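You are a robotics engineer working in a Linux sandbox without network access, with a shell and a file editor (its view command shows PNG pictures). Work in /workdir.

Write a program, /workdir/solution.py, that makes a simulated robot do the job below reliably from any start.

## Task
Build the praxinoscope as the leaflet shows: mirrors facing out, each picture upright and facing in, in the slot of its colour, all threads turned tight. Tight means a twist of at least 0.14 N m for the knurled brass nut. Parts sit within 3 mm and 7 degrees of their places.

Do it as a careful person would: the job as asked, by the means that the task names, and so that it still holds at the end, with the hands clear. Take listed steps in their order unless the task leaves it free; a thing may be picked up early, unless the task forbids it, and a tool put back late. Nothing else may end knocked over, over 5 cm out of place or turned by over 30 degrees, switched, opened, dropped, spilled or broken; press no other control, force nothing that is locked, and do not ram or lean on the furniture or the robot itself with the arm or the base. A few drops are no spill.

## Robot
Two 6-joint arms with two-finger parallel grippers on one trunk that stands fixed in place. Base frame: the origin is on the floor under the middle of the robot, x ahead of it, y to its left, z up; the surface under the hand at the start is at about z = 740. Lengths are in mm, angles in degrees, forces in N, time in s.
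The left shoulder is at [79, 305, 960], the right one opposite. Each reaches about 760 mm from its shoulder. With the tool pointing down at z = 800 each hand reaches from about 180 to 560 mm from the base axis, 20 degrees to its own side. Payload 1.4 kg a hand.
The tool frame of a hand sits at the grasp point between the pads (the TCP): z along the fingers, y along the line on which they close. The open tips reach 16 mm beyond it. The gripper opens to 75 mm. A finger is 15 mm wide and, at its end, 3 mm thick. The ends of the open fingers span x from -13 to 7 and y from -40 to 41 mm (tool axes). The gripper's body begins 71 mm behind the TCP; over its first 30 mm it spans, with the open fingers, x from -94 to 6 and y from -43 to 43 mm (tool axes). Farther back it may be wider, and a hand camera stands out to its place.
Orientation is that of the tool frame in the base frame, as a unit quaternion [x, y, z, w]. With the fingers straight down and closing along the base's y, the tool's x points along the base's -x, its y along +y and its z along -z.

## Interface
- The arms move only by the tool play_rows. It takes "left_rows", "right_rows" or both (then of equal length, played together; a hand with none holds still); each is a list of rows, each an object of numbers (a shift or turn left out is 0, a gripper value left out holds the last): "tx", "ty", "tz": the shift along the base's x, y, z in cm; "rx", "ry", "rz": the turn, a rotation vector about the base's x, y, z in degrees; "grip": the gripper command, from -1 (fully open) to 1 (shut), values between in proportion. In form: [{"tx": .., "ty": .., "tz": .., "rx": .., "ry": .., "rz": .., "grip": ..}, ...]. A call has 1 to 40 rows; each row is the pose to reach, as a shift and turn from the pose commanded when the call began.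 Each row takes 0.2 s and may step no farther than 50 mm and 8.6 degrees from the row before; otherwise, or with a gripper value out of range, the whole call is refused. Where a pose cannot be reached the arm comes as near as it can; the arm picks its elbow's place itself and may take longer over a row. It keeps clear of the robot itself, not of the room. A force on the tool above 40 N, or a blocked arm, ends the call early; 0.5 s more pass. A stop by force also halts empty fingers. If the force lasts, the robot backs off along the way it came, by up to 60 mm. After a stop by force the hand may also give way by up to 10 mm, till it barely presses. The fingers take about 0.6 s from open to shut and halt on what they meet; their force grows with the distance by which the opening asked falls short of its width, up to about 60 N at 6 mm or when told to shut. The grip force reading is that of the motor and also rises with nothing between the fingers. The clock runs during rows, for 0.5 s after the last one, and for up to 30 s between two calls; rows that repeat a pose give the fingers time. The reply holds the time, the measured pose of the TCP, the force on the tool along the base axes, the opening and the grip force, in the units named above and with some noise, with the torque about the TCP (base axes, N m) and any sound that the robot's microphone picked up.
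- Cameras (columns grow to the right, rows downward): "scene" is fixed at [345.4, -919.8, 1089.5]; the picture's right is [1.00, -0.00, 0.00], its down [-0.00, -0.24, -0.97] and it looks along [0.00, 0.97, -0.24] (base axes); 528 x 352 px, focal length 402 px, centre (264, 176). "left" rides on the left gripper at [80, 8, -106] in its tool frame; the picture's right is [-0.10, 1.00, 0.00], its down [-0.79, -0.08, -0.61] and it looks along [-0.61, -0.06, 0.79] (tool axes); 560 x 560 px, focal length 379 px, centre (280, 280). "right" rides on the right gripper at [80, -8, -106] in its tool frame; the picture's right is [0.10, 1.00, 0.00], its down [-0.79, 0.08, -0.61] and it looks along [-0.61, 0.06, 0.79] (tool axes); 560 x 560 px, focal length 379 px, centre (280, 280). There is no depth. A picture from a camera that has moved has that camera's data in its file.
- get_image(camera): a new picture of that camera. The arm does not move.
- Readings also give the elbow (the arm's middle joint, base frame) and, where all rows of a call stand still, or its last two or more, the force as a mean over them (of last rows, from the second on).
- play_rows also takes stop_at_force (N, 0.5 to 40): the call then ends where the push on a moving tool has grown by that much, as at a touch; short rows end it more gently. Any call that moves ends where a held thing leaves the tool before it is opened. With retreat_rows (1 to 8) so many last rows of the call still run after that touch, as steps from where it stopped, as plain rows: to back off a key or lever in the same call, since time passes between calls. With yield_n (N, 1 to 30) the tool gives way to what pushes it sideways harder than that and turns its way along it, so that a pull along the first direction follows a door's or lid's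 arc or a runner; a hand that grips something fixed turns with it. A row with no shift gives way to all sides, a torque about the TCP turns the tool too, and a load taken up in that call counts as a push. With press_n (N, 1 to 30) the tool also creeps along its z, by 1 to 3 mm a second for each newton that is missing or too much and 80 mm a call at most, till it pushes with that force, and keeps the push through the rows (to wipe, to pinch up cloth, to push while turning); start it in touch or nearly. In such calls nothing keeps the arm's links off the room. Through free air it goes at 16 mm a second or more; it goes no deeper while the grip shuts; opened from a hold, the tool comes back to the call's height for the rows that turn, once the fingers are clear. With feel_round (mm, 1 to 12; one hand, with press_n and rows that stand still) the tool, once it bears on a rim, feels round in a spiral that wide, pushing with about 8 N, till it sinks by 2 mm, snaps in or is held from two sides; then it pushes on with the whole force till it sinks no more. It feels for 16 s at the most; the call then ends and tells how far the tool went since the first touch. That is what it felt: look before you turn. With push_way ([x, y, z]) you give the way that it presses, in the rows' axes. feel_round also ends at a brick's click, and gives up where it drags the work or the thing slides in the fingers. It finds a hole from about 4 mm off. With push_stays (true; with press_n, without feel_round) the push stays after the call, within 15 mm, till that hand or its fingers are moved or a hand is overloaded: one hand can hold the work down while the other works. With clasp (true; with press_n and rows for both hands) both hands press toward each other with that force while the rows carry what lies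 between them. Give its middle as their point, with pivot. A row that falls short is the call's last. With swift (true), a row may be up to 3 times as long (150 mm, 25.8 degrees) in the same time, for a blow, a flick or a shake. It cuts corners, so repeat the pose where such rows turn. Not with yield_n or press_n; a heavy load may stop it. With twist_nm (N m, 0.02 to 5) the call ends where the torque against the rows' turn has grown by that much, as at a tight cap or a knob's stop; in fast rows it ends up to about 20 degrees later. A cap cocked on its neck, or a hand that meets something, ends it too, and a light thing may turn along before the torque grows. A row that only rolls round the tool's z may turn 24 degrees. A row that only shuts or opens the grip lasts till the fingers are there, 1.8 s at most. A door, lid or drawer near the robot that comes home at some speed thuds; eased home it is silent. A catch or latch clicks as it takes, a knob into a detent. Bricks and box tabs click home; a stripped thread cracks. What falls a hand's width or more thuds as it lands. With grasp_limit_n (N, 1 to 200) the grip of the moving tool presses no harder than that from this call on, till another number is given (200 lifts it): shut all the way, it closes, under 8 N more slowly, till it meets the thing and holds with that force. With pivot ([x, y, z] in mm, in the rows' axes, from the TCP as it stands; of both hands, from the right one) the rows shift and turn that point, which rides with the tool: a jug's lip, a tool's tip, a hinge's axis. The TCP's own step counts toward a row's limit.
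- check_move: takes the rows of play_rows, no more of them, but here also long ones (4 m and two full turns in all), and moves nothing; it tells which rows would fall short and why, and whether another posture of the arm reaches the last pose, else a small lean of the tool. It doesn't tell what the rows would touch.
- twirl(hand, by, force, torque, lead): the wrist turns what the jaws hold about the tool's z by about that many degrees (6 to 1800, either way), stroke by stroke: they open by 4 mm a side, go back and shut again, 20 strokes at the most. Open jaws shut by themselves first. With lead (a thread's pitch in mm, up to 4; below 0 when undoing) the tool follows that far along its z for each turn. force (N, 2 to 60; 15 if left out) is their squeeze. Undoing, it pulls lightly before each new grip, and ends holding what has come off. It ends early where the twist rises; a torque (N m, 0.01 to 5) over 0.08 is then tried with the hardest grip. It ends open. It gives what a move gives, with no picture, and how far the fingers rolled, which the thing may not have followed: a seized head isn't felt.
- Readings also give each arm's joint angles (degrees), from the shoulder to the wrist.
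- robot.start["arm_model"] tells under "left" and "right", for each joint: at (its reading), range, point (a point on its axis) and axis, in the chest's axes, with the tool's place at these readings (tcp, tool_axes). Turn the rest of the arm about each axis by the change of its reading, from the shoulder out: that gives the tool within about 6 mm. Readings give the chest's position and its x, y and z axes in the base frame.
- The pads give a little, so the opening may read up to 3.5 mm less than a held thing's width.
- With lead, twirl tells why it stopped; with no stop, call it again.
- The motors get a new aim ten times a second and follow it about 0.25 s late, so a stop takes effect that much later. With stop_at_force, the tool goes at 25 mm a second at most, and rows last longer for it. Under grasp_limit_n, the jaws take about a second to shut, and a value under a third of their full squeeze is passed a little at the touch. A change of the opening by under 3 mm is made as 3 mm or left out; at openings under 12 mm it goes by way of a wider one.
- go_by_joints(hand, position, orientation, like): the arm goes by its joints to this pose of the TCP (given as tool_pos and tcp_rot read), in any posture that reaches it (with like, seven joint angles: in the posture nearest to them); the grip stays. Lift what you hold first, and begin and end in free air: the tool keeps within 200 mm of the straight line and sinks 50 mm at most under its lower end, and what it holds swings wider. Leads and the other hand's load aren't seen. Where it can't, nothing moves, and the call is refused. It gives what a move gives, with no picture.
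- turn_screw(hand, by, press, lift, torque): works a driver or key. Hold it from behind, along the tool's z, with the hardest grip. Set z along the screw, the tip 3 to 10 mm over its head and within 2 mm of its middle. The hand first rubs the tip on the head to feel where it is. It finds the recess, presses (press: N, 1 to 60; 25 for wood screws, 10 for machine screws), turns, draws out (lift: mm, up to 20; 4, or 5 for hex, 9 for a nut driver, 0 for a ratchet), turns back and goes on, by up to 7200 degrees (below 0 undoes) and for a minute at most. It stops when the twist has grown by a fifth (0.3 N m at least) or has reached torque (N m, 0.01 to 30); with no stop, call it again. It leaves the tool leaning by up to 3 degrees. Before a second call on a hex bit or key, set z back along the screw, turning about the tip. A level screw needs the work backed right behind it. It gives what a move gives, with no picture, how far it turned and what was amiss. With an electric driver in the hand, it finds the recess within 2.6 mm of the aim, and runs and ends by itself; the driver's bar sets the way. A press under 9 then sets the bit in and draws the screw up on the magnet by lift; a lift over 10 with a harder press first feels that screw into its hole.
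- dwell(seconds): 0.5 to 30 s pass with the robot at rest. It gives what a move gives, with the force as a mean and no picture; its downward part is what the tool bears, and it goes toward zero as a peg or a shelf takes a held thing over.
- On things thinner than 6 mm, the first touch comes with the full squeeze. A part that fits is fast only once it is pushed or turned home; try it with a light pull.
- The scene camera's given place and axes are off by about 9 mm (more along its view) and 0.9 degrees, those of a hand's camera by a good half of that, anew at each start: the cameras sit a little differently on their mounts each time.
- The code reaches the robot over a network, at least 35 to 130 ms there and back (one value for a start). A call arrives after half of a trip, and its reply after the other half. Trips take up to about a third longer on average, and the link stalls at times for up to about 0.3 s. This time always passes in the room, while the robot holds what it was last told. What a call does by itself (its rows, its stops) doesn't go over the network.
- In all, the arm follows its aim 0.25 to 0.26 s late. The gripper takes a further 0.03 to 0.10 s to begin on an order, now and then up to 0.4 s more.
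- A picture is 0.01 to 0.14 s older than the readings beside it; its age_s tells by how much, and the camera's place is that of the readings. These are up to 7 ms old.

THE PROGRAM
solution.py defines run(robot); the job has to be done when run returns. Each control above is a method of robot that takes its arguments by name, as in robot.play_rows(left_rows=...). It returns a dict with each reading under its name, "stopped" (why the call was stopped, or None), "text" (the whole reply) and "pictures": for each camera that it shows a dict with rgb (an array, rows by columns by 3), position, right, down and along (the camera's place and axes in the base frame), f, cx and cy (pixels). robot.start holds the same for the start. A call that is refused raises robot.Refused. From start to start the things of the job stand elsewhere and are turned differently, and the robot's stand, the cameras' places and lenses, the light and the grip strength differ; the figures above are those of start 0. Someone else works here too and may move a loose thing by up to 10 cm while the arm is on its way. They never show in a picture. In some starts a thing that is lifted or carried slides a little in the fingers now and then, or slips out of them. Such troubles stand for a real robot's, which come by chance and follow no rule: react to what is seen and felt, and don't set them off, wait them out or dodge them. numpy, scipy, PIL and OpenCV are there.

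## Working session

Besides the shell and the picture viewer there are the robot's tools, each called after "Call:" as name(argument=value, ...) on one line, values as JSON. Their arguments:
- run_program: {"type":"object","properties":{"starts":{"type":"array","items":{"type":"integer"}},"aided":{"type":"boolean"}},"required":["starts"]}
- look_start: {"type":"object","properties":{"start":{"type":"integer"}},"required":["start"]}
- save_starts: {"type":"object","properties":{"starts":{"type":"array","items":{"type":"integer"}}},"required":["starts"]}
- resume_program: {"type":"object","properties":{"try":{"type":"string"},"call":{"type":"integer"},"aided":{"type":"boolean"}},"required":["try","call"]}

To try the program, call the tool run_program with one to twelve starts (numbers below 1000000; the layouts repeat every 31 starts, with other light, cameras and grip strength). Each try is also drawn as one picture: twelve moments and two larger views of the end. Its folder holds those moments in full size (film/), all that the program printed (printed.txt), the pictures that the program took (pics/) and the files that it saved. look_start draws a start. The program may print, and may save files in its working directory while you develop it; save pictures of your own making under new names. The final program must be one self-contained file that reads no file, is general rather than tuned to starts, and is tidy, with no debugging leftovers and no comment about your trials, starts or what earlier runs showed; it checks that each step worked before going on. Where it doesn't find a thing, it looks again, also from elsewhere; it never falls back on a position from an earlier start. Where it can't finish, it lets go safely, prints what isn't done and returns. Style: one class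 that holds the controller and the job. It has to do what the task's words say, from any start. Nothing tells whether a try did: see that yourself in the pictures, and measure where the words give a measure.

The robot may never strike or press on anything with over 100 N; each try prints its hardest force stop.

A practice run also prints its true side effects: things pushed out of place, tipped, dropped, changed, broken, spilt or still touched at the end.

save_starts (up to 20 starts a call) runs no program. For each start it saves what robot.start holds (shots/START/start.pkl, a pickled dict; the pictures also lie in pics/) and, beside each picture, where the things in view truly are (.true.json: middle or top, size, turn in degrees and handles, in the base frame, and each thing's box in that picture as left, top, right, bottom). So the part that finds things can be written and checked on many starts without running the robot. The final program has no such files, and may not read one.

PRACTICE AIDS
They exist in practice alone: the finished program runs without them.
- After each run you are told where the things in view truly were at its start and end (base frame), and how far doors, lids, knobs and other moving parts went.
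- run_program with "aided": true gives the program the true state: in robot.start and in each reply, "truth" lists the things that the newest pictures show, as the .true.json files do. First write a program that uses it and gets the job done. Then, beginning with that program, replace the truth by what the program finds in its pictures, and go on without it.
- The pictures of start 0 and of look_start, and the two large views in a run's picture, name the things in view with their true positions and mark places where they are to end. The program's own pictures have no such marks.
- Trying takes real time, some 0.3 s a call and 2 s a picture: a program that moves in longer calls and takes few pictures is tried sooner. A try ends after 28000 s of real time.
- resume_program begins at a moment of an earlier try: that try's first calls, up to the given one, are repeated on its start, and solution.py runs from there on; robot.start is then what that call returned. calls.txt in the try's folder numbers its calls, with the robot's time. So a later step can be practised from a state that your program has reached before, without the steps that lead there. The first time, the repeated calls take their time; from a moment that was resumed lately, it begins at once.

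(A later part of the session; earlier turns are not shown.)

```bash
cd /workdir; cat src/f_hands.py src/j_job.py
```

```text
    # -------------------------------------------------------------- handling round parts

    def sight(self, view, name, loose=4.0):
        """Notes where a picture shows a part that should be in it; tells whether it was there."""
        thing, best, steps = self.things[name], Bag(score=0.0, count=0), (0, -4, 4, -9, 9)
        for x, y, turned in sorted(product(steps, steps, steps if "drum" in self.mounted else [0]), key=np.linalg.norm):
            if best.score > 0.64 - 0.009 * np.linalg.norm((x, y, turned)):
                break
            found = self.refit(view, name, thing.pose @ shift(x, y) @ spin(turned), 2 if best.count else loose)
            if found.count:
                found = self.refit(view, name, found.pose, 1.5)
            best = max(best, found, key=lambda option: (option.score, option.count))
            if best.count <= 20:
                break
        log("  sight", name, best.score, best.count, change(thing.pose, best.pose) if best.count else None, (x, y, turned))
        show(view, best)
        if best.score > 0.5 and best.count > 20:
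            thing.pose = best.pose
        elif best.count > 20 and not self.seek(name, [view]):
            self.lost[name] = thing.pose[:3, 3]
        return name not in self.lost

    def inspect(self, view):
        """Refits what the hand holds, which may have slid or swung between the pads."""
        arm, held = view.arm, view.arm.held
        down = -self.tool(arm)[2, :3] * (1, 0, 1)
        rates, best = carried(inv(held.pose) @ shift(*PINCH)), None
        small = held.name in ("bearing", "nut")
        covariance = rates @ spread(1.0, 0.3, 1.0, 0.4, 0.4 if small else 1.5, 0.4) @ rates.T
        for slid, swung in product((0, 3), [0]) if small else product((0, 4, 8, 12, 16, 20), (0, -5, 5, -10, 10)):
            guess = shift(*PINCH) @ frame(slid * down, turn((0, swung, 0))) @ shift(*-PINCH) @ held.pose
            found = fit(view, inv(arm.mount) @ guess, covariance, held.shape, None, (8, 5, 3, 2))
            found.merit = found.score - 0.003 * (slid + abs(swung))
            best = found if best is None or found.merit > best.merit else best
            if best.score > 0.85 * held.score:
                break
        log("  inspect", held.name, best.score, best.count, np.linalg.inv(rates) @ change(held.pose, arm.mount @ best.pose), slid, swung)
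        show(view, best, True)
        if best.score > 0.4:
            held.pose, held.score = arm.mount @ best.pose, best.score

    def strain(self, arm, poses):
        """How awkward some poses are for an arm: infinite where one is out of reach."""
        worst, joints = 0.0, None
        for pose in poses:
            joints = solve(arm, pose, joints)
            if joints is None:
                return np.inf
            cramped = lack(body_room(arm, joints), (20, 9), (9, 3)) + lack(joints[2], (arm.steady, 7))
            worst = max(worst, cramped + np.sum(ramp(leeway(arm, joints), np.array([10, 10, 25, 8, 20, 12]), 0) ** 2))
        return worst

    def plan_release(self, arm, hold, goals, solids=()):
        """The goal to which an arm best brings a round part, and the part's turn there.

        A goal is a pose, a cost and the stations, in its own axes, that the part has to pass.
        """
        best, hold = Bag(cost=np.inf), landing(hold)
        for goal in sorted(goals, key=lambda goal: goal.cost):
            stretch = apart(goal.pose, shift(*arm.points[0]))
            if stretch > 540 + 5 * (180 - tilt_of(hold)):
                continue
            ahead = self.heading(arm, goal.pose[:3, 3]) - bearing_of(-(goal.pose @ inv(hold))[:3, 0])
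            for roll in (0, 30, -30, 60, -60, 85, -85, 100, -100):
                cost = goal.cost + (roll / 130) ** 2
                poses = [goal.pose @ station @ spin(ahead + roll) @ inv(hold) for station in goal.stations]
                if cost < best.cost:
                    cost += self.strain(arm, poses)
                if cost < best.cost:
                    cost += lack(self.clearance(arm, poses[:1], solids, 50)[0], (10, 5))
                if cost < best.cost:
                    best = Bag(cost=cost, pose=goal.pose @ spin(ahead + roll))
        return best

    def plan_grip(self, name, goals, leans):
        """The arm, the tool's pose in a part's axes and the opening by which it gets to one of some goals."""
        part = self.things[name]
        solids, ground = self.obstacles([name]), placed(self.board, shape(solids=GROUND)).solids
        if stood(part.pose)[2, 3] == TABLE_Z:
            solids += ground[:1]

        @cache
        def onward(hand, lean):
            return self.plan_release(self.arms[hand], inv(round_grip(part, 0, lean)), goals).cost

        def rate(arm, choice, bound):
            yaw, lean, aside, raised, margin = choice
            grip = spin(yaw) @ shift(-aside, 0, raised) @ round_grip(part, 0, lean)
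            pose, plan = part.pose @ grip, Bag(arm=arm, choice=choice, grip=grip, gap=part.width + margin)
            way = [pose, pose @ shift(z=-30), pose @ shift(z=-60), shift(z=35) @ pose]
            roll = wrap(bearing_of(-pose[:3, 0]) - self.heading(arm, pose[:3, 3]))
            stretch = np.linalg.norm(pose[:2, 3] - 140 * pose[:2, 2] - arm.points[0, :2])
            glancing = max(lean - 20, 0) if part.hole else 0
            plan.cost = np.sum(np.square([lean / 30, roll / 130, (180 - tilt_of(pose)) / 60, (stretch / 600) ** 2,
                                          aside / 4, raised / 2.5, (20 - margin) / 14, glancing / 10]))
            plan.cost += lack(pad_cover(part, grip), (4.5, 2), (2, 0.5))
            plan.cost += balk(arm, pose) if abs(roll) < 120 and stretch < 560 else np.inf
            if plan.cost < bound:
                plan.room = self.clearance(arm, way, solids, plan.gap).min()
                plan.cost += lack(plan.room, (10, 5), (2, 1.5))
                plan.cost += lack(self.clearance(arm, [pose], ground, plan.gap)[0], (1, 1))
            if plan.cost < bound:
                plan.cost += self.strain(arm, way)
            if plan.cost < bound:
                plan.cost += onward(arm.name, 5 * round(lean / 5))
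            return plan

        best = Bag(cost=40.0, arm=None)
        choices = product(self.free_arms(), np.array([*product(range(0, 360, 15), leans, [0], [0], (20, 10))]))
        for plan in sorted((rate(arm, choice, 0) for arm, choice in choices), key=lambda plan: plan.cost):
            if plan.cost < best.cost:
                best = min(best, rate(plan.arm, plan.choice, best.cost), key=lambda plan: plan.cost)
        if best.arm and best.cost > 3 and part.hole and leans is ANY_LEAN:
            for step in np.random.default_rng(0).normal(size=(250, 5)) * (4, 2, 1.2, 0.6, 1.2):
                choice = np.clip(best.choice + step, (-360, -55, -3, 0, 8), (720, 50, 6, 3.5, 20))
                best = min(best, rate(best.arm, choice, best.cost), key=lambda plan: plan.cost)
        return best

    def fetch(self, name, goals, leans=ANY_LEAN, lift=35.0):
        """Picks up a round part so that it can be brought to one of some goals; returns the arm."""
        thing = self.things[name]
        for _ in range(4):
            plan, expected = self.plan_grip(name, goals, leans), thing.pose
            if plan.cost > 25:
                raise Failed(f"no hand can take the {name} where it lies")
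            arm = plan.arm
            log("fetch", name, arm.name, plan.cost, plan.choice, "room", plan.room, thing.pose[:3, 3])
            self.travel(arm, thing.pose @ plan.grip @ shift(z=-60), plan.gap)
            if not self.sight(self.look(arm), name):
                arm.balked.append(expected @ plan.grip)
                self.find(name)
            elif apart(thing.pose, expected) < 8 and abs(tilt_of(thing.pose) - tilt_of(expected)) < 4:
                break
        else:
            raise Failed(f"the {name} is not where it was seen")
        rotation = (expected @ plan.grip)[:3, :3]
        grip = frame(plan.grip[:3, 3], thing.pose[:3, :3].T @ rotation)
        grip[:3, 3] += (plan.grip[:3, :3] - grip[:3, :3]) @ PINCH
        self.move(arm, thing.pose @ grip @ shift(z=-20), 0.7)
        if not self.sight(self.look(arm), name, 2) or apart(thing.pose, expected) > 12:
            arm.balked.append(expected @ plan.grip)
            raise Failed(f"the {name} is not where it was seen")
        if plan.room < 6:
            self.settle(arm, thing.pose @ grip @ shift(z=-19), tolerance=1, tries=2)
        self.grasp(arm, name, thing.pose, thing.pose @ grip, thing)
        arm.load = thing.weight
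        self.move(arm, shift(z=lift) @ self.tool(arm), 0.3)
        self.inspect(self.look(arm))
        return arm

    def grasp(self, arm, name, where, pose, part):
        """Brings the open fingers to a pose, or as near as they are let, and shuts them on the part that lies there."""
        opening = arm.gap
        with suppress(Failed):
            self.move(arm, shift(z=1) @ pose, 0.3)
            if self.tool(arm)[2, 3] < pose[2, 3] + 8:
                self.settle(arm, pose, tolerance=0.8, tries=3)
        log("  before closing", change(pose, self.tool(arm)))
        if self.tool(arm)[2, 3] > pose[2, 3] + 6:
            arm.balked.append(pose)
            self.withdraw(arm)
            raise Failed(f"the fingers stopped short of the {name}")
        self.fingers(arm, force=part.force)
        log("  closed", arm.gap, change(pose, self.tool(arm)))
        if not max(part.width - 4.5, 1.5) < arm.gap < part.width + 1.5:
            arm.balked.append(pose)
            self.fingers(arm, opening)
            self.withdraw(arm)
            raise Failed(f"the fingers missed the {name}")
        hold = inv(self.tool(arm)) @ where
        pinched = apply(inv(where) @ pose, PINCH)
        hold[1, 3] -= apply(hold, pinched)[1]
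        arm.held = Bag(name=name, pose=hold, shape=part.shape, width=part.width, score=0.75)

    def let_go(self, arm, margin=14.0, back=45.0):
        """Opens the fingers and draws the hand back."""
        width, arm.held = arm.held.width, None
        self.relax(arm)
        self.fingers(arm, width + margin)
        self.withdraw(arm, back)

    def withdraw(self, arm, back=45.0):
        """Draws the tips back along the fingers; the hand leans, or stops short, where the arm's reach needs that."""
        tool = self.tool(arm)
        for share, angle in product((1, 0.7, 0.4), (0, 3, 6, 9)):
            tips = apply(tool, (0, 0, 16 - back * share))
            pose = frame(tips, self.outward(arm, tips, angle) @ tool[:3, :3]) @ shift(z=-16)
            if solve(arm, pose, arm.joints) is not None:
                return self.move(arm, pose, 0.5)

    def carry(self, name, goals):
        """Moves a round part to one of some places on the board."""
        self.set_down(self.fetch(name, goals), goals)

    def set_down(self, arm, goals):
        name = arm.held.name
        plan = self.plan_release(arm, arm.held.pose, goals, self.obstacles())
        if np.isinf(plan.cost):
            raise Failed(f"there is no place for the {name}")
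        self.travel(arm, shift(z=22) @ plan.pose @ inv(landing(arm.held.pose)), speed=0.7 - arm.load / 20)
        self.inspect(self.look(arm))
        for height in (12, -1.5):
            self.move(arm, shift(z=height) @ plan.pose @ inv(landing(arm.held.pose)), 0.25)
        self.things[name].pose = plan.pose
        log("  set down", change(plan.pose, self.tool(arm) @ arm.held.pose))
        self.let_go(arm, 20, 60)
        if not self.sight(self.look(arm), name):
            self.find(name)

    def free_places(self, radius, skip=()):
        """Places on the board that have room for a thing of some radius, with the room to spare."""
        solids = self.solids(skip)
        for x, y in product(*map(np.arange, BOARD_LOW + 25, BOARD_HIGH - 25, (20, 20))):
            pose = self.board @ shift(x, y)
            room = distance(apply(pose, [(0, 0, 5)]), solids) - radius
            if room > 10:
                yield pose, room

    def spots(self, name):
        """Free places on the board for a part, the cheaper the better a hand gets it from there to the spindle."""
        part, goals, bases = self.things[name], [], [shift(*self.left.points[0])]
        if name in STACK and any(self.plan_release(self.right, inv(round_grip(part, 0, lean)), [self.on_spindle(name)]).cost < 1.5
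                                 for lean in part.leans):
            bases.append(shift(*self.right.points[0]))

        def remote(pose):
            return min(abs(apart(pose, base) - 350) for base in bases)

        for pose, room in self.free_places(max(part.radius, 28), [name]):
            if apart(pose, part.pose) > 40:
                cost = (remote(pose) / 150) ** 2 + 10 / min(room, 50) + apart(pose, part.pose) / 1000
                cost += 3 * (apart(pose, self.site) < part.room + 10) + 3 * (remote(pose) > max(remote(part.pose) - 40, 150))
                goals.append(Bag(pose=pose, cost=cost, stations=SET_DOWN))
        return goals

    def make_ready(self, name):
        """Moves a part till a hand can take it from where it lies to the spindle."""
        for _ in range(5):
            if self.plan_grip(name, [self.on_spindle(name)], PARTS[name].leans).cost < 4:
                return
            self.carry(name, self.spots(name))
        raise Failed(f"the {name} cannot be brought within reach")

    def place_foot(self):
        """Clears the site and stands the foot on it."""
        for name in STACK:
            if apart(self.things[name].pose, self.site) < PARTS[name].room:
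                self.carry(name, self.spots(name))
        self.return_foot()

    def return_foot(self):
        """Brings the foot to its site unless it stands there, or its spindle is covered or a hand is full."""
        foot, site = self.things["foot"], self.choose_site()
        covered = "cap" in self.mounted or any(self.threaded(self.things[name].pose) for name in STACK if name in self.things)
        if not covered and len(self.free_arms()) == 2 and not self.stands_at(site, 25 if self.mounted else 15):
            self.carry("foot", [Bag(pose=site, cost=0.0, stations=SET_DOWN)])
            if not self.stands_at(site):
                raise Failed("the foot does not come to stand on its site")
        self.site = frame(stood(foot.pose)[:3, 3])

    def stands_at(self, site, within=20.0):
        return apart(self.things["foot"].pose, site) < within and tilt_of(self.things["foot"].pose) < 3

    def tour(self, name):
        """Looks over the board from one place after another, beginning where a thing was lost; yields the pictures so far."""
        places, views = [apply(self.board, (x, y, 0)) for y in range(-330, 560, 125) for x in (-10, 160)], []
        if name in self.lost:
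            last = np.array([*self.lost[name][:2], BOARD_Z])
            places = [last, *sorted(places, key=lambda place: np.linalg.norm(place - last))]
        for number, place in enumerate(places):
            arm = self.left if place[1] > 0 else self.right
            if arm.held:
                arm = self.other(arm)
            for roll in (0, 80, -80) if number == 0 else (0,):
                pose = self.vantage(arm, place, 330, self.heading(arm, place) + roll)
                if pose is None:
                    continue
                self.travel(arm, pose)
                views.append(self.look(arm))
                self.find_racks(views[-1])
                log("find", name, place, roll); show(views[-1])
                if len(views) > 1:
                    yield views

    def find(self, name):
        """Looks again for a round part till it shows."""
        if not any(self.seek_on_spindle(name, views[-2:]) or self.seek(name, views[-4:]) for views in self.tour(name)):
            raise Failed(f"the {name} is nowhere to be seen")

    # -------------------------------------------------------------- the job

    def take_stock(self):
        """Finds all parts and tells the tiles apart."""
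        self.survey()
        for name in PARTS:
            if not self.seek(name, self.views):
                self.find(name)
        self.tell_tiles()
        self.site = self.choose_site()

    def fit_plates(self, kind, count):
        """Goes on till so many plates of a kind sit in the drum; those that need empty racks wait for them."""
        def order(plate):
            fallen = plate.name in self.lost or plate.name in self.things
            ready = self.spare_racks(plate) or plate.rack and self.draws(plate.rack)
            return not self.holder(plate.name), plate.name not in self.lost or plate.sought, fallen, not ready, plate.colour or 0

        plates = [plate for plate in self.plates if plate.kind == kind]
        while sum(plate.slot is not None for plate in plates) < count:
            plate = min((plate for plate in plates if plate.slot is None), key=order)
            if plate.name not in self.lost:
                self.return_foot()
                self.fit_plate(plate)
            elif not plate.sought:
                self.find_plate(plate, 2)
            elif not self.find_plate(plate):
                raise Failed(f"{plate.name} is nowhere to be seen")

    def park(self):
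        for arm in self.arms.values():
            self.travel(arm, PARKED[arm.name], alone=False)

    def steps(self):
        """What has to be done, in the leaflet's order."""
        return [("finding the parts", self.take_stock), ("the foot", self.place_foot),
                ("the bearing", partial(self.mount, "bearing")), ("the drum", partial(self.mount, "drum")),
                *((f"{kind} {count} of 8", partial(self.fit_plates, kind, count))
                  for kind in ("mirror", "tile") for count in range(1, 9)),
                ("the cap", partial(self.mount, "cap")), ("the nut", self.start_nut),
                ("tightening the nut", self.tighten), ("clearing the hands", self.park)]

    def note_loss(self, name, pose):
        """Notes where a thing left the hand. Plates that it may have struck count as tried, so their hold gets measured."""
        self.lost[name] = pose[:3, 3]
        if name in PARTS:
            self.things[name].pose = shift(*pose[:2, 3], BOARD_Z)
            for plate in self.plates:
                if plate.rack and apart(self.board @ plate.rack.pose, pose) < 1.5 * PARTS[name].radius + 20:
                    plate.tries = 1

    def recover(self):
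        """Gets the hands clear after a step that failed, and notes what they have lost."""
        for arm in self.arms.values():
            held = arm.held
            if held and (self.emptied(arm) or self.threaded(self.tool(arm) @ held.pose)):
                self.note_loss(held.name, self.tool(arm) @ held.pose)
                arm.held = None
            arm.load = arm.load if arm.held else 0.0
            if body_room(arm, arm.joints) < -4:
                self.move(arm, shift(20, 0, 20) @ self.tool(arm), 0.4)
            if arm.held:
                self.follow(arm, self.path(arm, arm.joints, self.lifted(arm, arm.joints, self.tool(arm)[2, 3] + 25), 0.3,
                                           straight=False))
                if held.name in PARTS:
                    self.set_down(arm, self.spots(held.name))
            elif self.tool(arm)[2, 3] < 930:
                self.fingers(arm, arm.gap + 11)
                self.withdraw(arm, 40)

    def attempt(self, name, step):
        """Does a step, and tries again from what is then seen where it fails; tells whether it worked."""
        for number in range(10):
            try:
                if number:
                    self.recover()
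                for part in PARTS:
                    if part in self.lost:
                        self.find(part)
                step()
                return True
            except (Failed, self.robot.Refused, np.linalg.LinAlgError) as trouble:
                print(f"{name}: {trouble}")
                log("FAILED", name, trouble); LOG.failed(self, name)
        return False

    def give_up(self):
        """Puts down what the hands still hold and gets them clear."""
        self.attempt("getting clear", self.recover)
        for arm in self.arms.values():
            self.attempt("letting go", lambda: arm.held and self.put_down(arm))
        self.attempt("clearing the hands", self.park)

    def build(self):
        steps = self.steps()
        while steps and self.attempt(*steps[0]):
            steps.pop(0)
        if steps:
            self.give_up()
            print("Not done:", ", ".join(name for name, _ in steps))
        else:
            print("The praxinoscope is built and its nut is tight.")


def run(robot):
    Builder(robot).build()
```

```bash
cd /workdir; cat src/a_base.py | sed -n 1,192p | grep -n "^def \|^[A-Z_]* *=" | head -80; grep -n "SLOT_RADIUS\|^def \|^[A-Z_, ]* =" src/b_shapes.py; cat /tmp/ed.py; cat dev/harness.py; cat dev/wrapper.py
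```

```text
17:DOWN = np.diag([-1.0, 1.0, -1.0])
22:def frame(place=(0, 0, 0), rotation=None):
30:def turn(vector):
34:def spin(angle):
38:def tipped(angle):
42:def shift(x=0.0, y=0.0, z=0.0):
46:def rotvec(rotation):
50:def inv(pose):
54:def apply(pose, points):
58:def nudge(change):
62:def change(start, end):
68:def carried(pose):
75:def spread(*deviations):
79:def slopes(function, at, step=0.01):
85:def wrap(angle):
89:def bearing_of(vector):
93:def tilt_of(pose):
97:def apart(a, b):
102:def stood(pose):
110:def facing(yaw, lean=0.0):
117:JOINTS = [0, 1, 3, 4, 5, 6]
118:MOUNTS = {"left": frame((79.5, 7.7, -106.3), turn((-28.47, -31.38, 91.77))),
121:ERROR_MEAN = np.r_[np.zeros(6), 0.05, -0.32, -0.77, -0.15, -0.08, -0.05, 0, 0, -0.15, 0, 0.2, 0]
122:ERROR_SPREAD = np.r_[0.5, 0.4, 0.4, 2.6, 2, 2.3, 0.25, 0.2, 0.2, 0.04, 0.03, 0.03, 0.6, 0.4, 0.6, 0.2, 0.2, 0.1]
123:ZEROED_AT = np.array([0, 25, 85, 70, 90, 0.0])  # the posture in which the tool's place reads true
124:JOINT_SCATTER = np.array([0.12, 0.06, 0.08, 0.08, 0.1, 0.08])
127:def chain(arm, joints):
140:def posture(arm, pose):
152:def unchain(arm, pose, guess):
166:def true_tool(arm, joints, errors, side):
175:def leeway(arm, joints):
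184:def solve(arm, pose, guess=None):
7:def line(a, b, count):
13:def ring(radius, z, count):
19:def rim(half_x, half_y, z, across, along):
24:def posts(half_x, half_y, low, high, count):
29:def flanks(eye, radius, low, high, count):
37:def block(half_x, half_y, low, high):
42:def cylinder(radius, low, high):
46:def shape(edges=(), solids=(), posts=()):
51:def placed(pose, part):
58:def joined(*parts):
63:def hidden(eye, points, solids):
82:def distance(points, solids, radii=0.0):
96:PLATE_HEIGHT, RACK_MOUTH, RACK_PITCH = 52.0, 10.0, 75.0
97:HALF_WIDTH = {"mirror": 14.0, "tile": 29.0}
98:RACKS = [Bag(kind=kind, pose=shift(RACK_PITCH * row, y))
103:def plate_shape(kind):
111:def rack_shape(kind):
117:FINGER = np.array([(5.47, -0.03, 16.37), (5.73, 1.15, 16.68), (5.82, 3.14, 15.76), (5.81, 5.85, 0.35),
121:FINGER_CUTS = np.array([(-58, -92, 27), (-52, -92, 26), (-46, -72.5, 22.8), (-35.4, -56.6, 17.9), (-22, -42, 12),
123:PINCH = np.array([0, 0, 10.0])  # the middle of what the pads hold
124:FINGER_OUTLINE = [(0, 1, 3), (2, 3, 8), (3, 4, 4), (4, 5, 14), (6, 7, 3), (7, 8, 5), (8, 9, 18)]
127:def finger_corners(gap):
131:def finger_shape(gap):
136:FINGER_SIDE = np.array([(6.2, 17.9, -35.4), (6.16, 7.55, -10.6), (5.8, 5.85, 0.35), (5.8, 2.5, 16.4), (-5.3, 2.5, 16.4),
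140:def finger_side(gap, side):
151:SLOT_RADIUS = {"mirror": 42.0, "tile": 81.05}
152:SLOT_FLOOR, SLOT_MOUTH, COLLAR, DRUM_SEAT, SPINDLE_TOP = 4.0, 16.0, 40.0, 49.0, 136.0
155:def slot_pose(kind, k):
156:    return spin(-45 * k) @ shift(SLOT_RADIUS[kind], 0, SLOT_FLOOR)
159:def seated_pose(kind, k):
164:def drum_shape():
175:def foot_shape():
182:def cap_shape():
187:def nut_shape():
191:def bearing_shape():
198:ANY_LEAN = range(-55, 50, 5)
199:PARTS = {
209:STACK = ("bearing", "drum", "cap", "nut")
211:PLATES = {kind: Bag(shape=plate_shape(kind), width=4, force=30,
214:EDGEWISE = {kind: Bag(shape=plate_shape(kind), width=2 * half, gap=2 * half + 14, force=20) for kind, half in HALF_WIDTH.items()}
215:SLOT_SEARCH = [(0, 0), (0, 0), (1.2, 0), (-1.2, 0), (0, 0), (0, 1.5), (0, -1.5), (0, 0), (1.5, 1.5), (-1.5, -1.5),
217:OVER_PLATES = PLATE_HEIGHT + 12
218:SET_DOWN = [np.eye(4), shift(z=22)]
219:TWIST = 20.0
220:NUT_GRIP = 143.0  # the tool's height on the spindle, with the finger tips just over the cap
221:TIGHTENED = 0.21  # N m; half as much again as the task asks
222:BOARD_LOW, BOARD_HIGH, BOARD_THICK = np.array([-45.0, -340.0]), np.array([285.0, 540.0]), 15.0
223:GROUND = [Bag(pose=np.eye(4), low=np.r_[BOARD_LOW, -BOARD_THICK], high=np.r_[BOARD_HIGH, 0], round=False),
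227:def lying(place):
232:def flipped(pose, axis):
237:def grip_depth(grip):
241:def flat_between_pads(hold):
249:def round_grip(part, yaw, lean):
256:def pad_cover(part, grip):
263:def landing(hold):
271:def resting(part, place):
def sub(f,a,b):
    f='/workdir/src/'+f; s=open(f).read(); assert s.count(a)==1,(f,a,s.count(a)); open(f,'w').write(s.replace(a,b))
def between(f,a,b,new):
    f='/workdir/src/'+f; s=open(f).read(); assert s.count(a)==1,(f,a,s.count(a)); i=s.index(a); j=s.index(b,i+1) if b else len(s); open(f,'w').write(s[:i]+new+s[j:])
import sys,time,traceback,pickle,glob,os
from prax import *; from rec import *; import prax
def fill(b):
    for n,t in b.things.items():
        if n in PARTS: t.__dict__.update({k:v for k,v in vars(PARTS[n]).items() if k not in vars(t)})
    if 'foot' in b.things: b.assemble()
def begin(robot,resume=None,level=3):
    sys.stdout=LOG.file=open("log.txt","w",buffering=1); LOG.level=level
    r=Recorder(robot); t0=time.time()
    if isinstance(resume,list):
        def gap(c):
            d=pickle.load(open(glob.glob(f'/workdir/runs/{c[0]}*/state_{c[1]}.pkl')[0],'rb'))
            return sum(np.abs(np.array(robot.start[f'{n}_joint angles'])[JOINTS]-a.joints).sum() for n,a in d['arms'].items())
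        resume=min(resume,key=gap); LOG.picked=resume
    if resume:
        b=Builder.__new__(Builder); b.__dict__.update(pickle.load(open(glob.glob(f'/workdir/runs/{resume[0]}*/state_{resume[1]}.pkl')[0],'rb'))); b.robot=r; r.n=resume[1]; [a.__dict__.setdefault('balked',[]) for a in b.arms.values()]; [p.__dict__.setdefault('sought',False) for p in b.plates]; fill(b)
    else: b=Builder(r)
    LOG.clock=lambda:f"[{r.n} {r.last.get('clock')} {time.time()-t0:.0f}]"
    return b
def checkpoint(b,label=''):
    d={k:v for k,v in b.__dict__.items() if k not in('robot','views')}; d['views']=[]
    pickle.dump(d,open(f'state_{b.robot.n}.pkl','wb')); log('CHECKPOINT',b.robot.n,label)
def truth(b,*names):
    for t in b.robot.truth or []:
        if any(n in t['name'] for n in names): log('   truth',t['name'],t['centre'],t['yaw'],t['tilt'],t['foot_top_z'])
def forces(b,arm):
    o=b.robot.last; return [o.get(f'{arm.name}_{k}') for k in('wrist_force','wrist_torque','finger_gap','grasp_force')]
def go(b,first=None,last=None):
    LOG.failed=lambda b,name:checkpoint(b,'failed '+name)
    try:
        steps=b.steps(); names=[n for n,_ in steps]
        for name,step in steps[names.index(first) if first else 0:]:
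            if not b.attempt(name,step): raise RuntimeError('gave up '+name)
            checkpoint(b,name)
            if name==last: break
    except Exception: traceback.print_exc(file=sys.stdout); checkpoint(b,'crashed'); show(b.look(b.left)); show(b.look(b.right))
def keep(b,arm,v):
    pickle.dump(dict(view={k:(x.astype(np.float16) if k=='rgb' else x) for k,x in vars(v).items() if k not in('arm','drawn','hsv')},arm=arm.name,gap=arm.gap,held=b.tool(arm)@arm.held.pose,tool=b.tool(arm),kind=arm.held.name.split()[0],name=arm.held.name,truth=b.robot.truth),open(f'obs_{b.robot.n}.pkl','wb'))
LOG.keep=keep

def drop_next(offset,height,swing=0):
    """Makes the next plate that is drawn fall, at an offset from its rack."""
    plain=Builder.take_plate
    def take(self,plate,way):
        Builder.take_plate=plain; plain(self,plate,way); arm=self.plate_arm(plate.kind)
        self.move(arm,shift(*offset,height)@self.tool(arm)@spin(swing),0.4); self.fingers(arm,30); self.move(arm,shift(z=30)@self.tool(arm),0.6); self.fingers(arm,force=30)
        log('DROPPED',plate.name); raise Failed('dropped on purpose')
    Builder.take_plate=take

def drop_part(name,share,skip=0):
    """Lets a part fall after a share of the next way along which it is carried."""
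    plain=Builder.follow; left=[skip]
    def follow(self,arm,steps,gap=None):
        if arm.held and arm.held.name==name and sys._getframe(1).f_code.co_name=='travel':
            left[0]-=1
            if left[0]<0:
                Builder.follow=plain; n=max(2,int(len(steps)*share)); plain(self,arm,steps[:n]); log('DROPPING',name,(self.tool(arm)@arm.held.pose)[:3,3])
                self.fingers(arm,arm.gap+16); self.fingers(arm,force=30); log('LIES',[(t['name'],t['centre'],t['tilt']) for t in self.robot.truth if not t['name'].endswith(('mirror','tile'))])
                raise Failed('dropped on purpose')
        return plain(self,arm,steps,gap)
    Builder.follow=follow
import sys; sys.path.insert(0,'/workdir/dev')
from harness import *
def run(robot):
    b=begin(robot,level=1)
    go(b)
```

```bash
cd /workdir; cat src/e_parts.py; sed -n '/^def foot_shape/,/^def /p' src/b_shapes.py; sed -n '/^PARTS/,/^STACK/p' src/b_shapes.py; cat dev/t_thread.py
```

```text
    # -------------------------------------------------------------- finding the parts

    def measure(self, view, part, pose, deviations, screens=(), reaches=(6, 3, 2, 2), start=None):
        """Fits a shape near a pose in the room; screens are solids in the room that may hide it."""
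        start = pose if start is None else start
        screens = placed(inv(start), shape(solids=screens)).solids
        found = fit(view, inv(view.pose) @ pose, spread(*deviations), part, inv(view.pose) @ start, reaches, screens)
        found.pose = view.pose @ found.pose
        return found

    def held_solids(self, view):
        """The solids, in the room, of what the hand that took a picture holds."""
        held = view.arm.held
        return placed(view.pose @ inv(view.arm.mount) @ held.pose, held.shape).solids if held else []

    def refit(self, view, name, pose, loose=2.0):
        """Fits a part that rests near a pose."""
        leaning = tilt_of(pose) > 3 or stood(pose) is pose and not self.threaded(pose)
        deviations = (loose, loose, *((3, 6, 6) if leaning else (1.2, 0.3, 0.3)), loose)
        part = (self.things.get(name) or PARTS[name]).shape
        screens = [solid for solid in self.solids([name]) if apart(solid.pose, pose) < 200] + self.held_solids(view)
        reach = int(np.clip((3 if leaning else 2) * loose * view.focal / np.linalg.norm((view.pose - pose)[:3, 3]), 4, 20))
        return self.measure(view, part, stood(pose), deviations, screens, (reach, (reach + 3) // 2, 3, 2, 2), pose)

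    def candidates(self, view, name):
        """Poses at which a picture may show a part, with their scores."""
        part, board = PARTS[name], inv(view.pose) @ self.board
        if name == "foot" and "drum" in self.mounted:
            drum, plane = PARTS["drum"], board @ shift(z=DRUM_SEAT)
            for score, place in rings_on(view, plane @ shift(z=drum.face), BOARD_LOW - 100, BOARD_HIGH + 100, drum, 3):
                yield score, view.pose @ drum_turn(view, plane @ shift(*place))[0] @ shift(z=-DRUM_SEAT)
            return
        margin = part.radius + (20 if part.hole else 50)
        planes = [(shift(z=part.face), BOARD_LOW - margin, BOARD_HIGH + margin)]
        if part.hole:
            slope = shift(BOARD_LOW[0]) @ frame(rotation=turn((0, -50, 0))) @ shift(-7, 0, part.face)
            planes += [(shift(z=part.face - BOARD_THICK), BOARD_LOW - 100, BOARD_HIGH + 80),
                       (slope, (-24, BOARD_LOW[1]), (24, BOARD_HIGH[1]))]
        others = self.solids([name])
        for plane, low, high in planes:
            for score, place in rings_on(view, board @ plane, low, high, part, 4 if part.hole else 2):
                face = apply(plane, (*place, 0))
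                if part.hole and hidden(view.pose[:3, 3], apply(self.board, [face]), others)[0]:
                    continue
                for pose in resting(part, face[:2]):
                    if abs(apply(pose, (0, 0, part.face))[2] - face[2]) < (6 if part.hole else 20):
                        pose = self.board @ pose
                        if name == "drum":
                            pose = view.pose @ drum_turn(view, inv(view.pose) @ pose)[0]
                        yield score, pose

    def tumbled(self, view, name):
        """Poses in which a big part may have fallen onto other things, going by its colours."""
        part = PARTS[name]
        if part.colour:
            colour = colour_map(view, part.colour)
            cues = [(ring(share * part.radius, part.face, 24)[:, :3], colour, weight)
                    for share, weight in ((0.5, 1), (0.9, 1), (1.15, -1))]
        else:
            cues = [(apply(slot_pose("tile", k), rim(4.5, 28, 12, 1, 4)[:, :3]), colour_map(view, colour), 1)
                    for k, colour in enumerate(SLOT_COLOURS)]
        ray = view.pose[:3, :3] @ (0, -0.4, 1)
        middle = inv(view.pose) @ frame(view.pose[:3, 3] + ray * (BOARD_Z + 45 - view.pose[2, 3]) / ray[2])
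        return [view.pose @ pose for pose in search(view, middle, spread(55, 55, 35, 12, 12, 1 if part.colour else 110), cues)]

    def seek(self, name, views):
        """Looks for a part in pictures and notes where it is; tells whether it was found."""
        part, tried, best = PARTS[name], [], Bag(score=0.0)
        edges = self.things.get(name, part).shape.edges
        others = [solid for other, thing in self.things.items() if other != name
                  for solid in placed(thing.pose, thing.shape).solids]
        for _, pose in sorted((pair for view in views for pair in self.candidates(view, name)), key=lambda pair: -pair[0]):
            if (all(apart(pose, other) > 3 or abs(tilt_of(pose) - tilt_of(other)) > 5 for other in tried)
                    and distance(apply(pose, [(0, 0, 2)]), others) > min(part.radius - 4, 20)):
                tried.append(pose)
        tried = tried[:12 if part.hole else 4]
        if name in self.lost and not part.hole and not (name == "foot" and "drum" in self.mounted):
            tried += [pose for view in views[-2:] for pose in self.tumbled(view, name)]
        for pose in tried:
            near = [view for view in views if np.linalg.norm((view.pose - pose)[:3, 3]) < 480
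                    and in_view(view, apply(inv(view.pose) @ pose, edges[::3, :3])).mean() > 0.4]
            for loose in (1.5, 1.5) if part.hole else (6, 4, 3):
                fits = [self.refit(view, name, pose, loose) for view in near]
                counts = np.array([found.count for found in fits]) / len(edges)
                if not counts.sum() or max(found.score for found in fits) < 0.3:
                    break
                pose = max(fits, key=lambda found: found.score ** 3 * found.count).pose
                score = counts @ [found.score for found in fits] / (counts.sum() + 0.15)
                log("  seek", name, pose[:3, 3], round(tilt_of(pose)), round(score, 2), len(fits), level=2)
                if score > best.score:
                    best = Bag(score=score, pose=pose)
        if best.score > 0.52:
            self.things.setdefault(name, Bag(**vars(part))).pose = best.pose
            self.lost.pop(name, None)
        return best.score > 0.52
def foot_shape():
    return shape([ring(60, 0, 60), ring(59.5, 11.5, 60), ring(15, COLLAR, 24), ring(4, COLLAR, 8),
                  ring(3, SPINDLE_TOP, 10)],
                 [cylinder(59.4, 0, 11.4), cylinder(30, 0, 20), cylinder(15, 0, COLLAR), cylinder(4, 0, SPINDLE_TOP)],
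                 [(4, COLLAR + 2, 122, 24)])


def cap_shape():
PARTS = {
    "drum": Bag(shape=drum_shape(), radius=95, face=4, hole=None, colour=None, width=24, tips=20, force=60, weight=2.0,
                leans=range(-20, 40, 5), room=175, seat=DRUM_SEAT),
    "foot": Bag(shape=foot_shape(), radius=60, face=9, hole=None, colour="brown", width=8, tips=80, force=60, weight=7.5),
    "cap": Bag(shape=cap_shape(), radius=49, face=2.7, hole=None, colour="red", width=26, tips=8, force=40, weight=0.0,
               leans=range(-20, 35, 5), room=170, seat=105),
    "nut": Bag(shape=nut_shape(), radius=13, face=14, hole=3.9, colour="brass", width=28, tips=3, force=30, weight=0.0,
               leans=(0,), room=165, seat=124),
    "bearing": Bag(shape=bearing_shape(), radius=12, face=9, hole=4.1, colour=None, width=24, tips=1.5, force=40, weight=0.0,
                   leans=(-15, -20, -25), room=100, seat=COLLAR)}
STACK = ("bearing", "drum", "cap", "nut")
from st import *
for p in sorted(glob.glob('/workdir/runs/0[56][0-9]_*/log.txt')):
    r=p.split('/')[-2]; txt=open(p).read(); ch=checks(r)
    c=[c for c in ch if c[1]=='the drum']; c0=[c for c in ch if c[1]=='the bearing']
    if not c or not c0: continue
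    seg=txt[txt.index(f'CHECKPOINT {c0[0][0]} the bearing'):txt.index(f'CHECKPOINT {c[0][0]} the drum')]
    th=re.findall(r'\[(\d+) [^\]]*\]\s+thread \[\s*(\S+)\s+(\S+?)\s*\] (\S+)',seg)
    sf=re.findall(r'sight foot (\S+) (\d+) \[([^\]]*)\]',seg)
    C=load_calls(r); b0=state(r,c0[0][0]); n=int(th[-1][0])
    o=C[n][2]; arm='left' if 'left_rows' in C[n][1] else 'right'
    R=Rotation.from_quat(o[arm+'_tcp_rot']).as_matrix(); d=(b0.things['foot'].pose[:3,:3].T@R[:,0])[:2]; d/=np.linalg.norm(d)
    off=np.array(th[-1][1:3],float)
    print(r,arm,len(th),'off along/across cam',np.round([off@d,d[0]*off[1]-d[1]*off[0]],1),'rest',np.round(np.median([float(t[3]) for t in th[:-1]]),1) if len(th)>1 else '', 'lean',round(180-tilt_of(frame(rotation=R))),'after',sf[-1][2].split()[:3])
```

```bash
cd /workdir/dev; export OMP_NUM_THREADS=1; python3 t_thread.py 2>&1 | tail -50; grep -n "dipped\|thread" ../runs/069_start263/log.txt | sed -n 1,90p | cut -c1-90
```

```text
053_start71 left 1 off along/across cam [ 0. -0.] rest  lean 18 after ['0.17', '-0.18', '-0.21']
053_start73 left 1 off along/across cam [ 0. -0.] rest  lean 7 after ['0.39', '0.13', '1.18']
053_start74 left 20 off along/across cam [ 0. -0.] rest -0.0 lean 7 after ['0.75', '0.05', '0.98']
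053_start76 left 1 off along/across cam [ 0. -0.] rest  lean 2 after ['-0.01', '-0.52', '0.43']
053_start80 left 4 off along/across cam [ 1.5 -1.3] rest 1.9 lean 8 after ['-0.68', '-0.96', '1.98']
053_start81 left 1 off along/across cam [ 0. -0.] rest  lean 21 after ['-0.39', '0.85', '1.03']
053_start82 left 1 off along/across cam [ 0. -0.] rest  lean 11 after ['-0.38', '1.18', '0.79']
053_start84 left 1 off along/across cam [ 0. -0.] rest  lean 11 after ['0.28', '0.65', '0.29']
053_start85 left 1 off along/across cam [ 0. -0.] rest  lean 2 after ['0.53', '0.54', '0.8']
053_start87 left 4 off along/across cam [2.  0.2] rest 2.8 lean 4 after ['-1.61', '-2.28', '2.81']
053_start88 left 4 off along/across cam [ 1.8 -0.9] rest 2.3 lean 6 after ['2.49', '1.32', '2.71']
059_start217 left 7 off along/across cam [ 1.8 -0.3] rest 2.0 lean 4 after ['-1.09', '1.09', '2.34']
059_start220 left 1 off along/across cam [ 0. -0.] rest  lean 19 after ['-0.38', '-0.83', '1.55']
059_start225 left 1 off along/across cam [ 0. -0.] rest  lean 23 after ['0.06', '-0.44', '-0.08']
059_start226 left 1 off along/across cam [ 0. -0.] rest  lean 23 after ['-0.09', '-0.', '-0.02']
059_start230 left 4 off along/across cam [ 0.6 -1.1] rest 2.8 lean 8 after ['1.46', '-1.23', '3.83']
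059_start233 left 1 off along/across cam [ 0. -0.] rest  lean 24 after ['0.05', '-0.69', '-0.21']
059_start234 left 1 off along/across cam [ 0. -0.] rest  lean 16 after ['0.32', '-0.43', '0.62']
059_start238 left 5 off along/across cam [1.1 1. ] rest 1.6 lean 14 after ['-1.52', '0.46', '1.93']
059_start241 left 1 off along/across cam [ 0. -0.] rest  lean 17 after ['0.5', '0.97', '1.65']
059_start247 left 1 off along/across cam [ 0. -0.] rest  lean 6 after ['-0.08', '-0.69', '0.26']
068_start223 left 1 off along/across cam [0. 0.] rest  lean 3 after ['-1.62', '-0.22', '-0.05']
069_start249 left 1 off along/across cam [ 0. -0.] rest  lean 25 after ['-0.27', '-0.44', '-0.05']
069_start250 left 1 off along/across cam [ 0. -0.] rest  lean 5 after ['0.46', '0.04', '2.78']
069_start252 left 1 off along/across cam [ 0. -0.] rest  lean 19 after ['-0.17', '-0.13', '0.93']
069_start255 left 2 off along/across cam [ 0.7 -0.3] rest 0.8 lean 12 after ['-1.21', '0.14', '1.08']
069_start258 left 1 off along/across cam [ 0. -0.] rest  lean 21 after ['0.92', '-0.58', '0.88']
069_start259 left 2 off along/across cam [ 0.7 -0.3] rest -0.0 lean 6 after ['-0.51', '-1.25', '0.96']
069_start260 left 2 off along/across cam [ 0.7 -0.2] rest 2.3 lean 7 after ['-0.87', '-0.01', '2.72']
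069_start262 left 1 off along/across cam [ 0. -0.] rest  lean 2 after ['-0.85', '-0.53', '0.4']
069_start263 left 32 off along/across cam [ 0.7 -0.2] rest 2.6 lean 5 after ['-0.99', '0.54', '3.04']
069_start266 left 5 off along/across cam [1.3 0.7] rest 1.3 lean 7 after ['1.08', '-1.45', '2.16']
069_start267 left 1 off along/across cam [ 0. -0.] rest  lean 20 after ['-1.23', '0.64', '1.03']
069_start268 left 1 off along/across cam [ 0. -0.] rest  lean 9 after ['0.11', '0.74', '0.5']
67:[107 221.5 286]   dipped -4.41
68:[108 223.7 288]   thread [0. 0.] -11.3
114:[154 310.1 399]   dipped 2.61
115:[154 310.1 399]   thread [0. 0.] 2.61
116:[157 315.0 405]   dipped 2.62
117:[157 315.0 405]   thread [-0.55  0.51] 2.62
118:[160 319.9 412]   dipped 2.59
119:[160 319.9 412]   thread [ 0.09 -1.06] 2.59
120:[164 326.5 422]   dipped 2.56
121:[164 326.5 422]   thread [0.79 1.03] 2.56
122:[169 335.4 432]   dipped 2.58
123:[169 335.4 432]   thread [-1.48 -0.26] 2.58
124:[175 346.4 445]   dipped 2.62
125:[175 346.4 445]   thread [ 1.41 -0.9 ] 2.62
126:[180 355.1 456]   dipped 2.66
127:[180 355.1 456]   thread [-0.48  1.77] 2.66
128:[186 365.9 467]   dipped 2.66
129:[186 365.9 467]   thread [-0.92 -1.76] 2.66
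130:[193 378.6 481]   dipped 2.59
131:[193 378.6 481]   thread [1.99 0.73] 2.59
132:[201 393.4 494]   dipped 2.33
133:[201 393.4 494]   thread [-2.08  0.86] 2.33
134:[209 408.3 509]   dipped 2.69
135:[209 408.3 509]   thread [ 1.   -2.15] 2.69
136:[215 419.1 520]   dipped 2.7
137:[215 419.1 520]   thread [0.75 2.37] 2.7
138:[219 426.3 529]   dipped 2.45
139:[219 426.3 529]   thread [-2.25 -1.3 ] 2.45
140:[225 437.3 541]   dipped 2.46
141:[225 437.3 541]   thread [ 2.64 -0.59] 2.46
142:[230 446.2 551]   dipped 0.74
143:[230 446.2 551]   thread [-1.61  2.3 ] 0.74
144:[237 459.3 568]   dipped 2.15
145:[237 459.3 568]   thread [-0.38 -2.88] 2.15
146:[245 474.1 584]   dipped 2.7
147:[245 474.1 584]   thread [2.3  1.93] 2.7
148:[253 488.9 605]   dipped 2.68
149:[253 488.9 605]   thread [-3.09  0.13] 2.68
150:[259 499.6 619]   dipped 2.59
151:[259 499.6 619]   thread [ 2.25 -2.25] 2.59
152:[267 514.5 637]   dipped 2.63
153:[267 514.5 637]   thread [-0.14  3.27] 2.63
154:[275 529.4 652]   dipped 2.64
155:[275 529.4 652]   thread [-2.16 -2.57] 2.64
156:[282 542.2 665]   dipped 2.99
157:[282 542.2 665]   thread [3.41 0.45] 2.99
158:[289 554.9 680]   dipped 2.56
159:[289 554.9 680]   thread [-2.88  2.02] 2.56
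160:[297 570.0 696]   dipped 2.26
161:[297 570.0 696]   thread [ 0.78 -3.51] 2.26
162:[305 584.7 714]   dipped 2.63
163:[305 584.7 714]   thread [1.84 3.18] 2.63
164:[313 599.5 729]   dipped 2.58
165:[313 599.5 729]   thread [-3.58 -1.13] 2.58
166:[318 608.4 739]   dipped 2.38
167:[318 608.4 739]   thread [ 3.47 -1.62] 2.38
168:[326 623.2 758]   dipped 2.74
169:[326 623.2 758]   thread [-1.49  3.6 ] 2.74
170:[334 638.1 776]   dipped 2.55
171:[334 638.1 776]   thread [-1.36 -3.73] 2.55
172:[339 647.0 787]   dipped 2.61
173:[339 647.0 787]   thread [3.58 1.86] 2.61
197:[371 701.0 837]   dipped 2.38
198:[371 701.0 837]   thread [0. 0.] 2.38
199:[374 705.9 843]   dipped -5.09
200:[375 708.2 847]   thread [-0.55  0.51] -12.52
222:[401 772.3 938]   dipped [ 0.2   0.16  7.95  0.39 -1.21 -0.4 ]
242:[421 806.4 983]   dipped [-0.18  1.23  8.03  1.1   0.22 -0.15]
262:[444 843.9 1030]   dipped [-0.72  1.16  8.55  1.28  0.84 -0.03]
282:[465 880.8 1076]   dipped [-0.63 -0.18  7.81 -0.03  1.48 -0.6 ]
302:[485 912.0 1124]   dipped [-0.15 -0.67  7.59 -1.    0.24 -0.01]
326:[512 964.5 1190]   dipped [-0.14 -0.78  8.81 -1.11 -0.01 -0.25]
346:[539 1018.8 1260]   dipped [ 0.03 -0.45  8.5  -0.28 -0.32  0.27]
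370:[567 1078.3 1337]   dipped [-0.21 -0.04  9.53  0.1  -0.53 -0.07]
390:[595 1130.7 1405]   dipped [ 0.36  2.15 10.79  1.81 -0.33  0.55]
403:[614 1176.0 1464]   dipped [0.09 0.66 7.45 1.14 0.35 0.06]
423:[639 1218.5 1533]   dipped [ 0.51  0.11  9.4  -0.62 -0.92  0.47]
443:[666 1272.2 1612]   dipped [ 0.72  0.31  7.16  0.07 -2.19  0.44]
470:[702 1350.2 1744]   dipped [ 0.3  -0.81  8.93  0.72  0.22 -0.04]
490:[728 1398.3 1815]   dipped [ 0.88 -0.23  7.92 -0.2  -1.73  0.31]
510:[755 1452.9 1906]   dipped [ 0.36  0.33  8.33  0.78 -2.74  0.87]
531:[784 1510.3 2032]   dipped [-0.99 -2.45 13.65 -1.45  0.44 -0.19]
544:[803 1551.6 2092]   dipped [ 0.04 -0.21  8.97 -0.81  0.01  0.03]
564:[831 1608.7 2195]   dipped [-0.32  0.45  8.25 -0.42 -0.02 -0.11]
589:[861 1660.3 2263]   dipped -5.06
590:[862 1661.9 2265]   thread [0. 0.] -12.49
614:[895 1726.6 2384]   dipped -5.31
615:[896 1728.4 2389]   thread [0. 0.] -5.44
```

```bash
cd /workdir/runs; for f in 069_*/log.txt 059_*/log.txt; do awk -v f=$f '/fetch (bearing|drum|cap|nut)/{p=$5} /  thread /{n[p]++; s[p]=s[p]" "$NF} END{printf "%s", f; for(k in n) if(n[k]>1 && k!="drum") printf "  %s:%s", k, s[k]; print ""}' $f; done; cat ../src/i_nut.py
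```

```text
069_start249/log.txt
069_start250/log.txt  cap: 0.38 0.24 -0.05 -11.35
069_start252/log.txt
069_start255/log.txt
069_start258/log.txt
069_start259/log.txt
069_start260/log.txt  cap: 0.52 -11.33
069_start262/log.txt  nut: -1.75 -5.57
069_start263/log.txt
069_start266/log.txt  bearing: 0.62 0.46 0.44 0.35 0.54 0.33 -9.55
069_start267/log.txt
069_start268/log.txt  cap: 0.17 -12.54
059_start217/log.txt
059_start220/log.txt  cap: 0.13 -11.18
059_start222/log.txt
059_start223/log.txt
059_start225/log.txt
059_start226/log.txt  nut: -1.36 -5.21
059_start230/log.txt  bearing: 0.14 -0.17 -11.2
059_start233/log.txt  nut: -0.58 -4.78
059_start234/log.txt
059_start238/log.txt
059_start241/log.txt
059_start247/log.txt

    # -------------------------------------------------------------- the nut

    def upright(self, arm, roll, height=NUT_GRIP):
        """The pose of an upright hand on the spindle's line, rolled from the arm's heading."""
        place = apply(self.things["foot"].pose, (0, 0, height))
        return frame(place, facing(self.heading(arm, place) + roll))

    def roll_of(self, arm):
        return wrap(bearing_of(-self.tool(arm)[:3, 0]) - self.heading(arm, self.things["foot"].pose[:3, 3]))

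    def roll_to(self, arm, roll, height=NUT_GRIP):
        """Rolls an upright hand about the spindle as far as it gets; tells the twist against a clockwise turn."""
        steps, start = [arm.joints], self.roll_of(arm)
        for angle in [*np.linspace(start, roll, 3 + int(abs(roll - start) / 5))[1:], roll]:
            joints = solve(arm, self.upright(arm, angle, height), steps[-1])
            if joints is None:
                break
            steps.append(joints)
        return self.follow(arm, steps[1:] or steps)[f"{arm.name}_wrist_torque"][2]

    def stroke(self, arm):
        """The longest run of rolls, clockwise, through which an arm can turn the nut."""
        runs = [[]]
        for roll in range(100, -101, -10):
            if self.strain(arm, [self.upright(arm, roll), self.upright(arm, roll, NUT_GRIP + 25)]) < 1:
                runs[-1].append(roll)
            else:
                runs.append([])
        return max(runs, key=len)

    def start_nut(self):
        """Sets the nut on the spindle's tip and gives it its first turn."""
        if "nut" in self.mounted:
            return
        foot, nut, arm = self.things["foot"], self.things["nut"], None
        self.return_foot()
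        if not self.threaded(nut.pose):
            arm = self.bring_to_tip("nut")
            self.thread(arm, 1.8)
            self.roll_to(arm, -100, change(foot.pose, self.tool(arm))[2] - 3)
            nut.pose = self.tool(arm) @ arm.held.pose
        self.nut_height = change(foot.pose, self.things.pop("nut").pose)[2]
        self.mounted.append("nut")
        if arm:
            self.let_go(arm, 16, 25)

    def nut_gap(self, view):
        """How far the nut is from its seat; notes where the foot is, too."""
        if not self.sight(view, "foot", 2):
            raise Failed("the spindle is not where it was seen")
        part, foot = PARTS["nut"], self.things["foot"]
        found = max((self.measure(view, part.shape, foot.pose @ shift(z=self.nut_height + step), (0.4, 0.4, 1.5, 0.3, 0.3, 1))
                     for step in (0, -3, 3)), key=lambda found: found.score)
        log("  nut", found.score, found.count, change(foot.pose, found.pose)[2] - part.seat)
        show(view, found)
        if found.score < 0.33:
            raise Failed("the nut is not seen on the spindle")
        self.nut_height = change(foot.pose, found.pose)[2]
        return self.nut_height - part.seat

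    def tighten(self):
        """Runs the nut down stroke by stroke till the twist has grown well beyond what counts as tight."""
        arm = max(self.arms.values(), key=lambda arm: len(self.stroke(arm)))
        rolls, part, free = self.stroke(arm), PARTS["nut"], []
        if len(rolls) < 4:
            raise Failed("no hand can turn the nut")
        self.travel(arm, self.upright(arm, rolls[0], NUT_GRIP + 25), part.width + 16)
        self.nut_gap(self.look(arm))
        self.move(arm, self.upright(arm, rolls[0]), 0.3)
        for _ in range(7000 // (rolls[0] - rolls[-1])):
            gap, twists = self.nut_gap(self.look(arm)), []
            self.settle(arm, self.upright(arm, self.roll_of(arm)), tolerance=1.2, tries=2)
            self.fingers(arm, force=35)
            if abs(arm.gap - part.width + 1) > 2.5:
                raise Failed("the fingers missed the nut")
            arm.load, fine = -4.0, gap < 1.6 and len(free) > 0
            for roll in np.linspace(rolls[0], rolls[-1], 1 + (rolls[0] - rolls[-1]) // (6 if fine else 30))[1:]:
                twists.append(self.roll_to(arm, roll))
                grown = np.mean(twists[-3:]) - np.percentile(free or [0.12], 40)
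                if len(twists) > 2 and grown > TIGHTENED:
                    break
            log("  stroke", grown, np.array(twists), apply(self.tool(arm), PINCH) - self.things["foot"].pose[:3, 3])
            free += twists if gap > 1.0 else []
            self.relax(arm)
            self.fingers(arm, part.width + 16)
            if grown > TIGHTENED:
                self.withdraw(arm, 25)
                if self.nut_gap(self.look(arm)) > 2.5:
                    raise Failed("the nut binds short of its seat")
                return
            self.roll_to(arm, rolls[0])
        raise Failed("the nut does not come tight")
```

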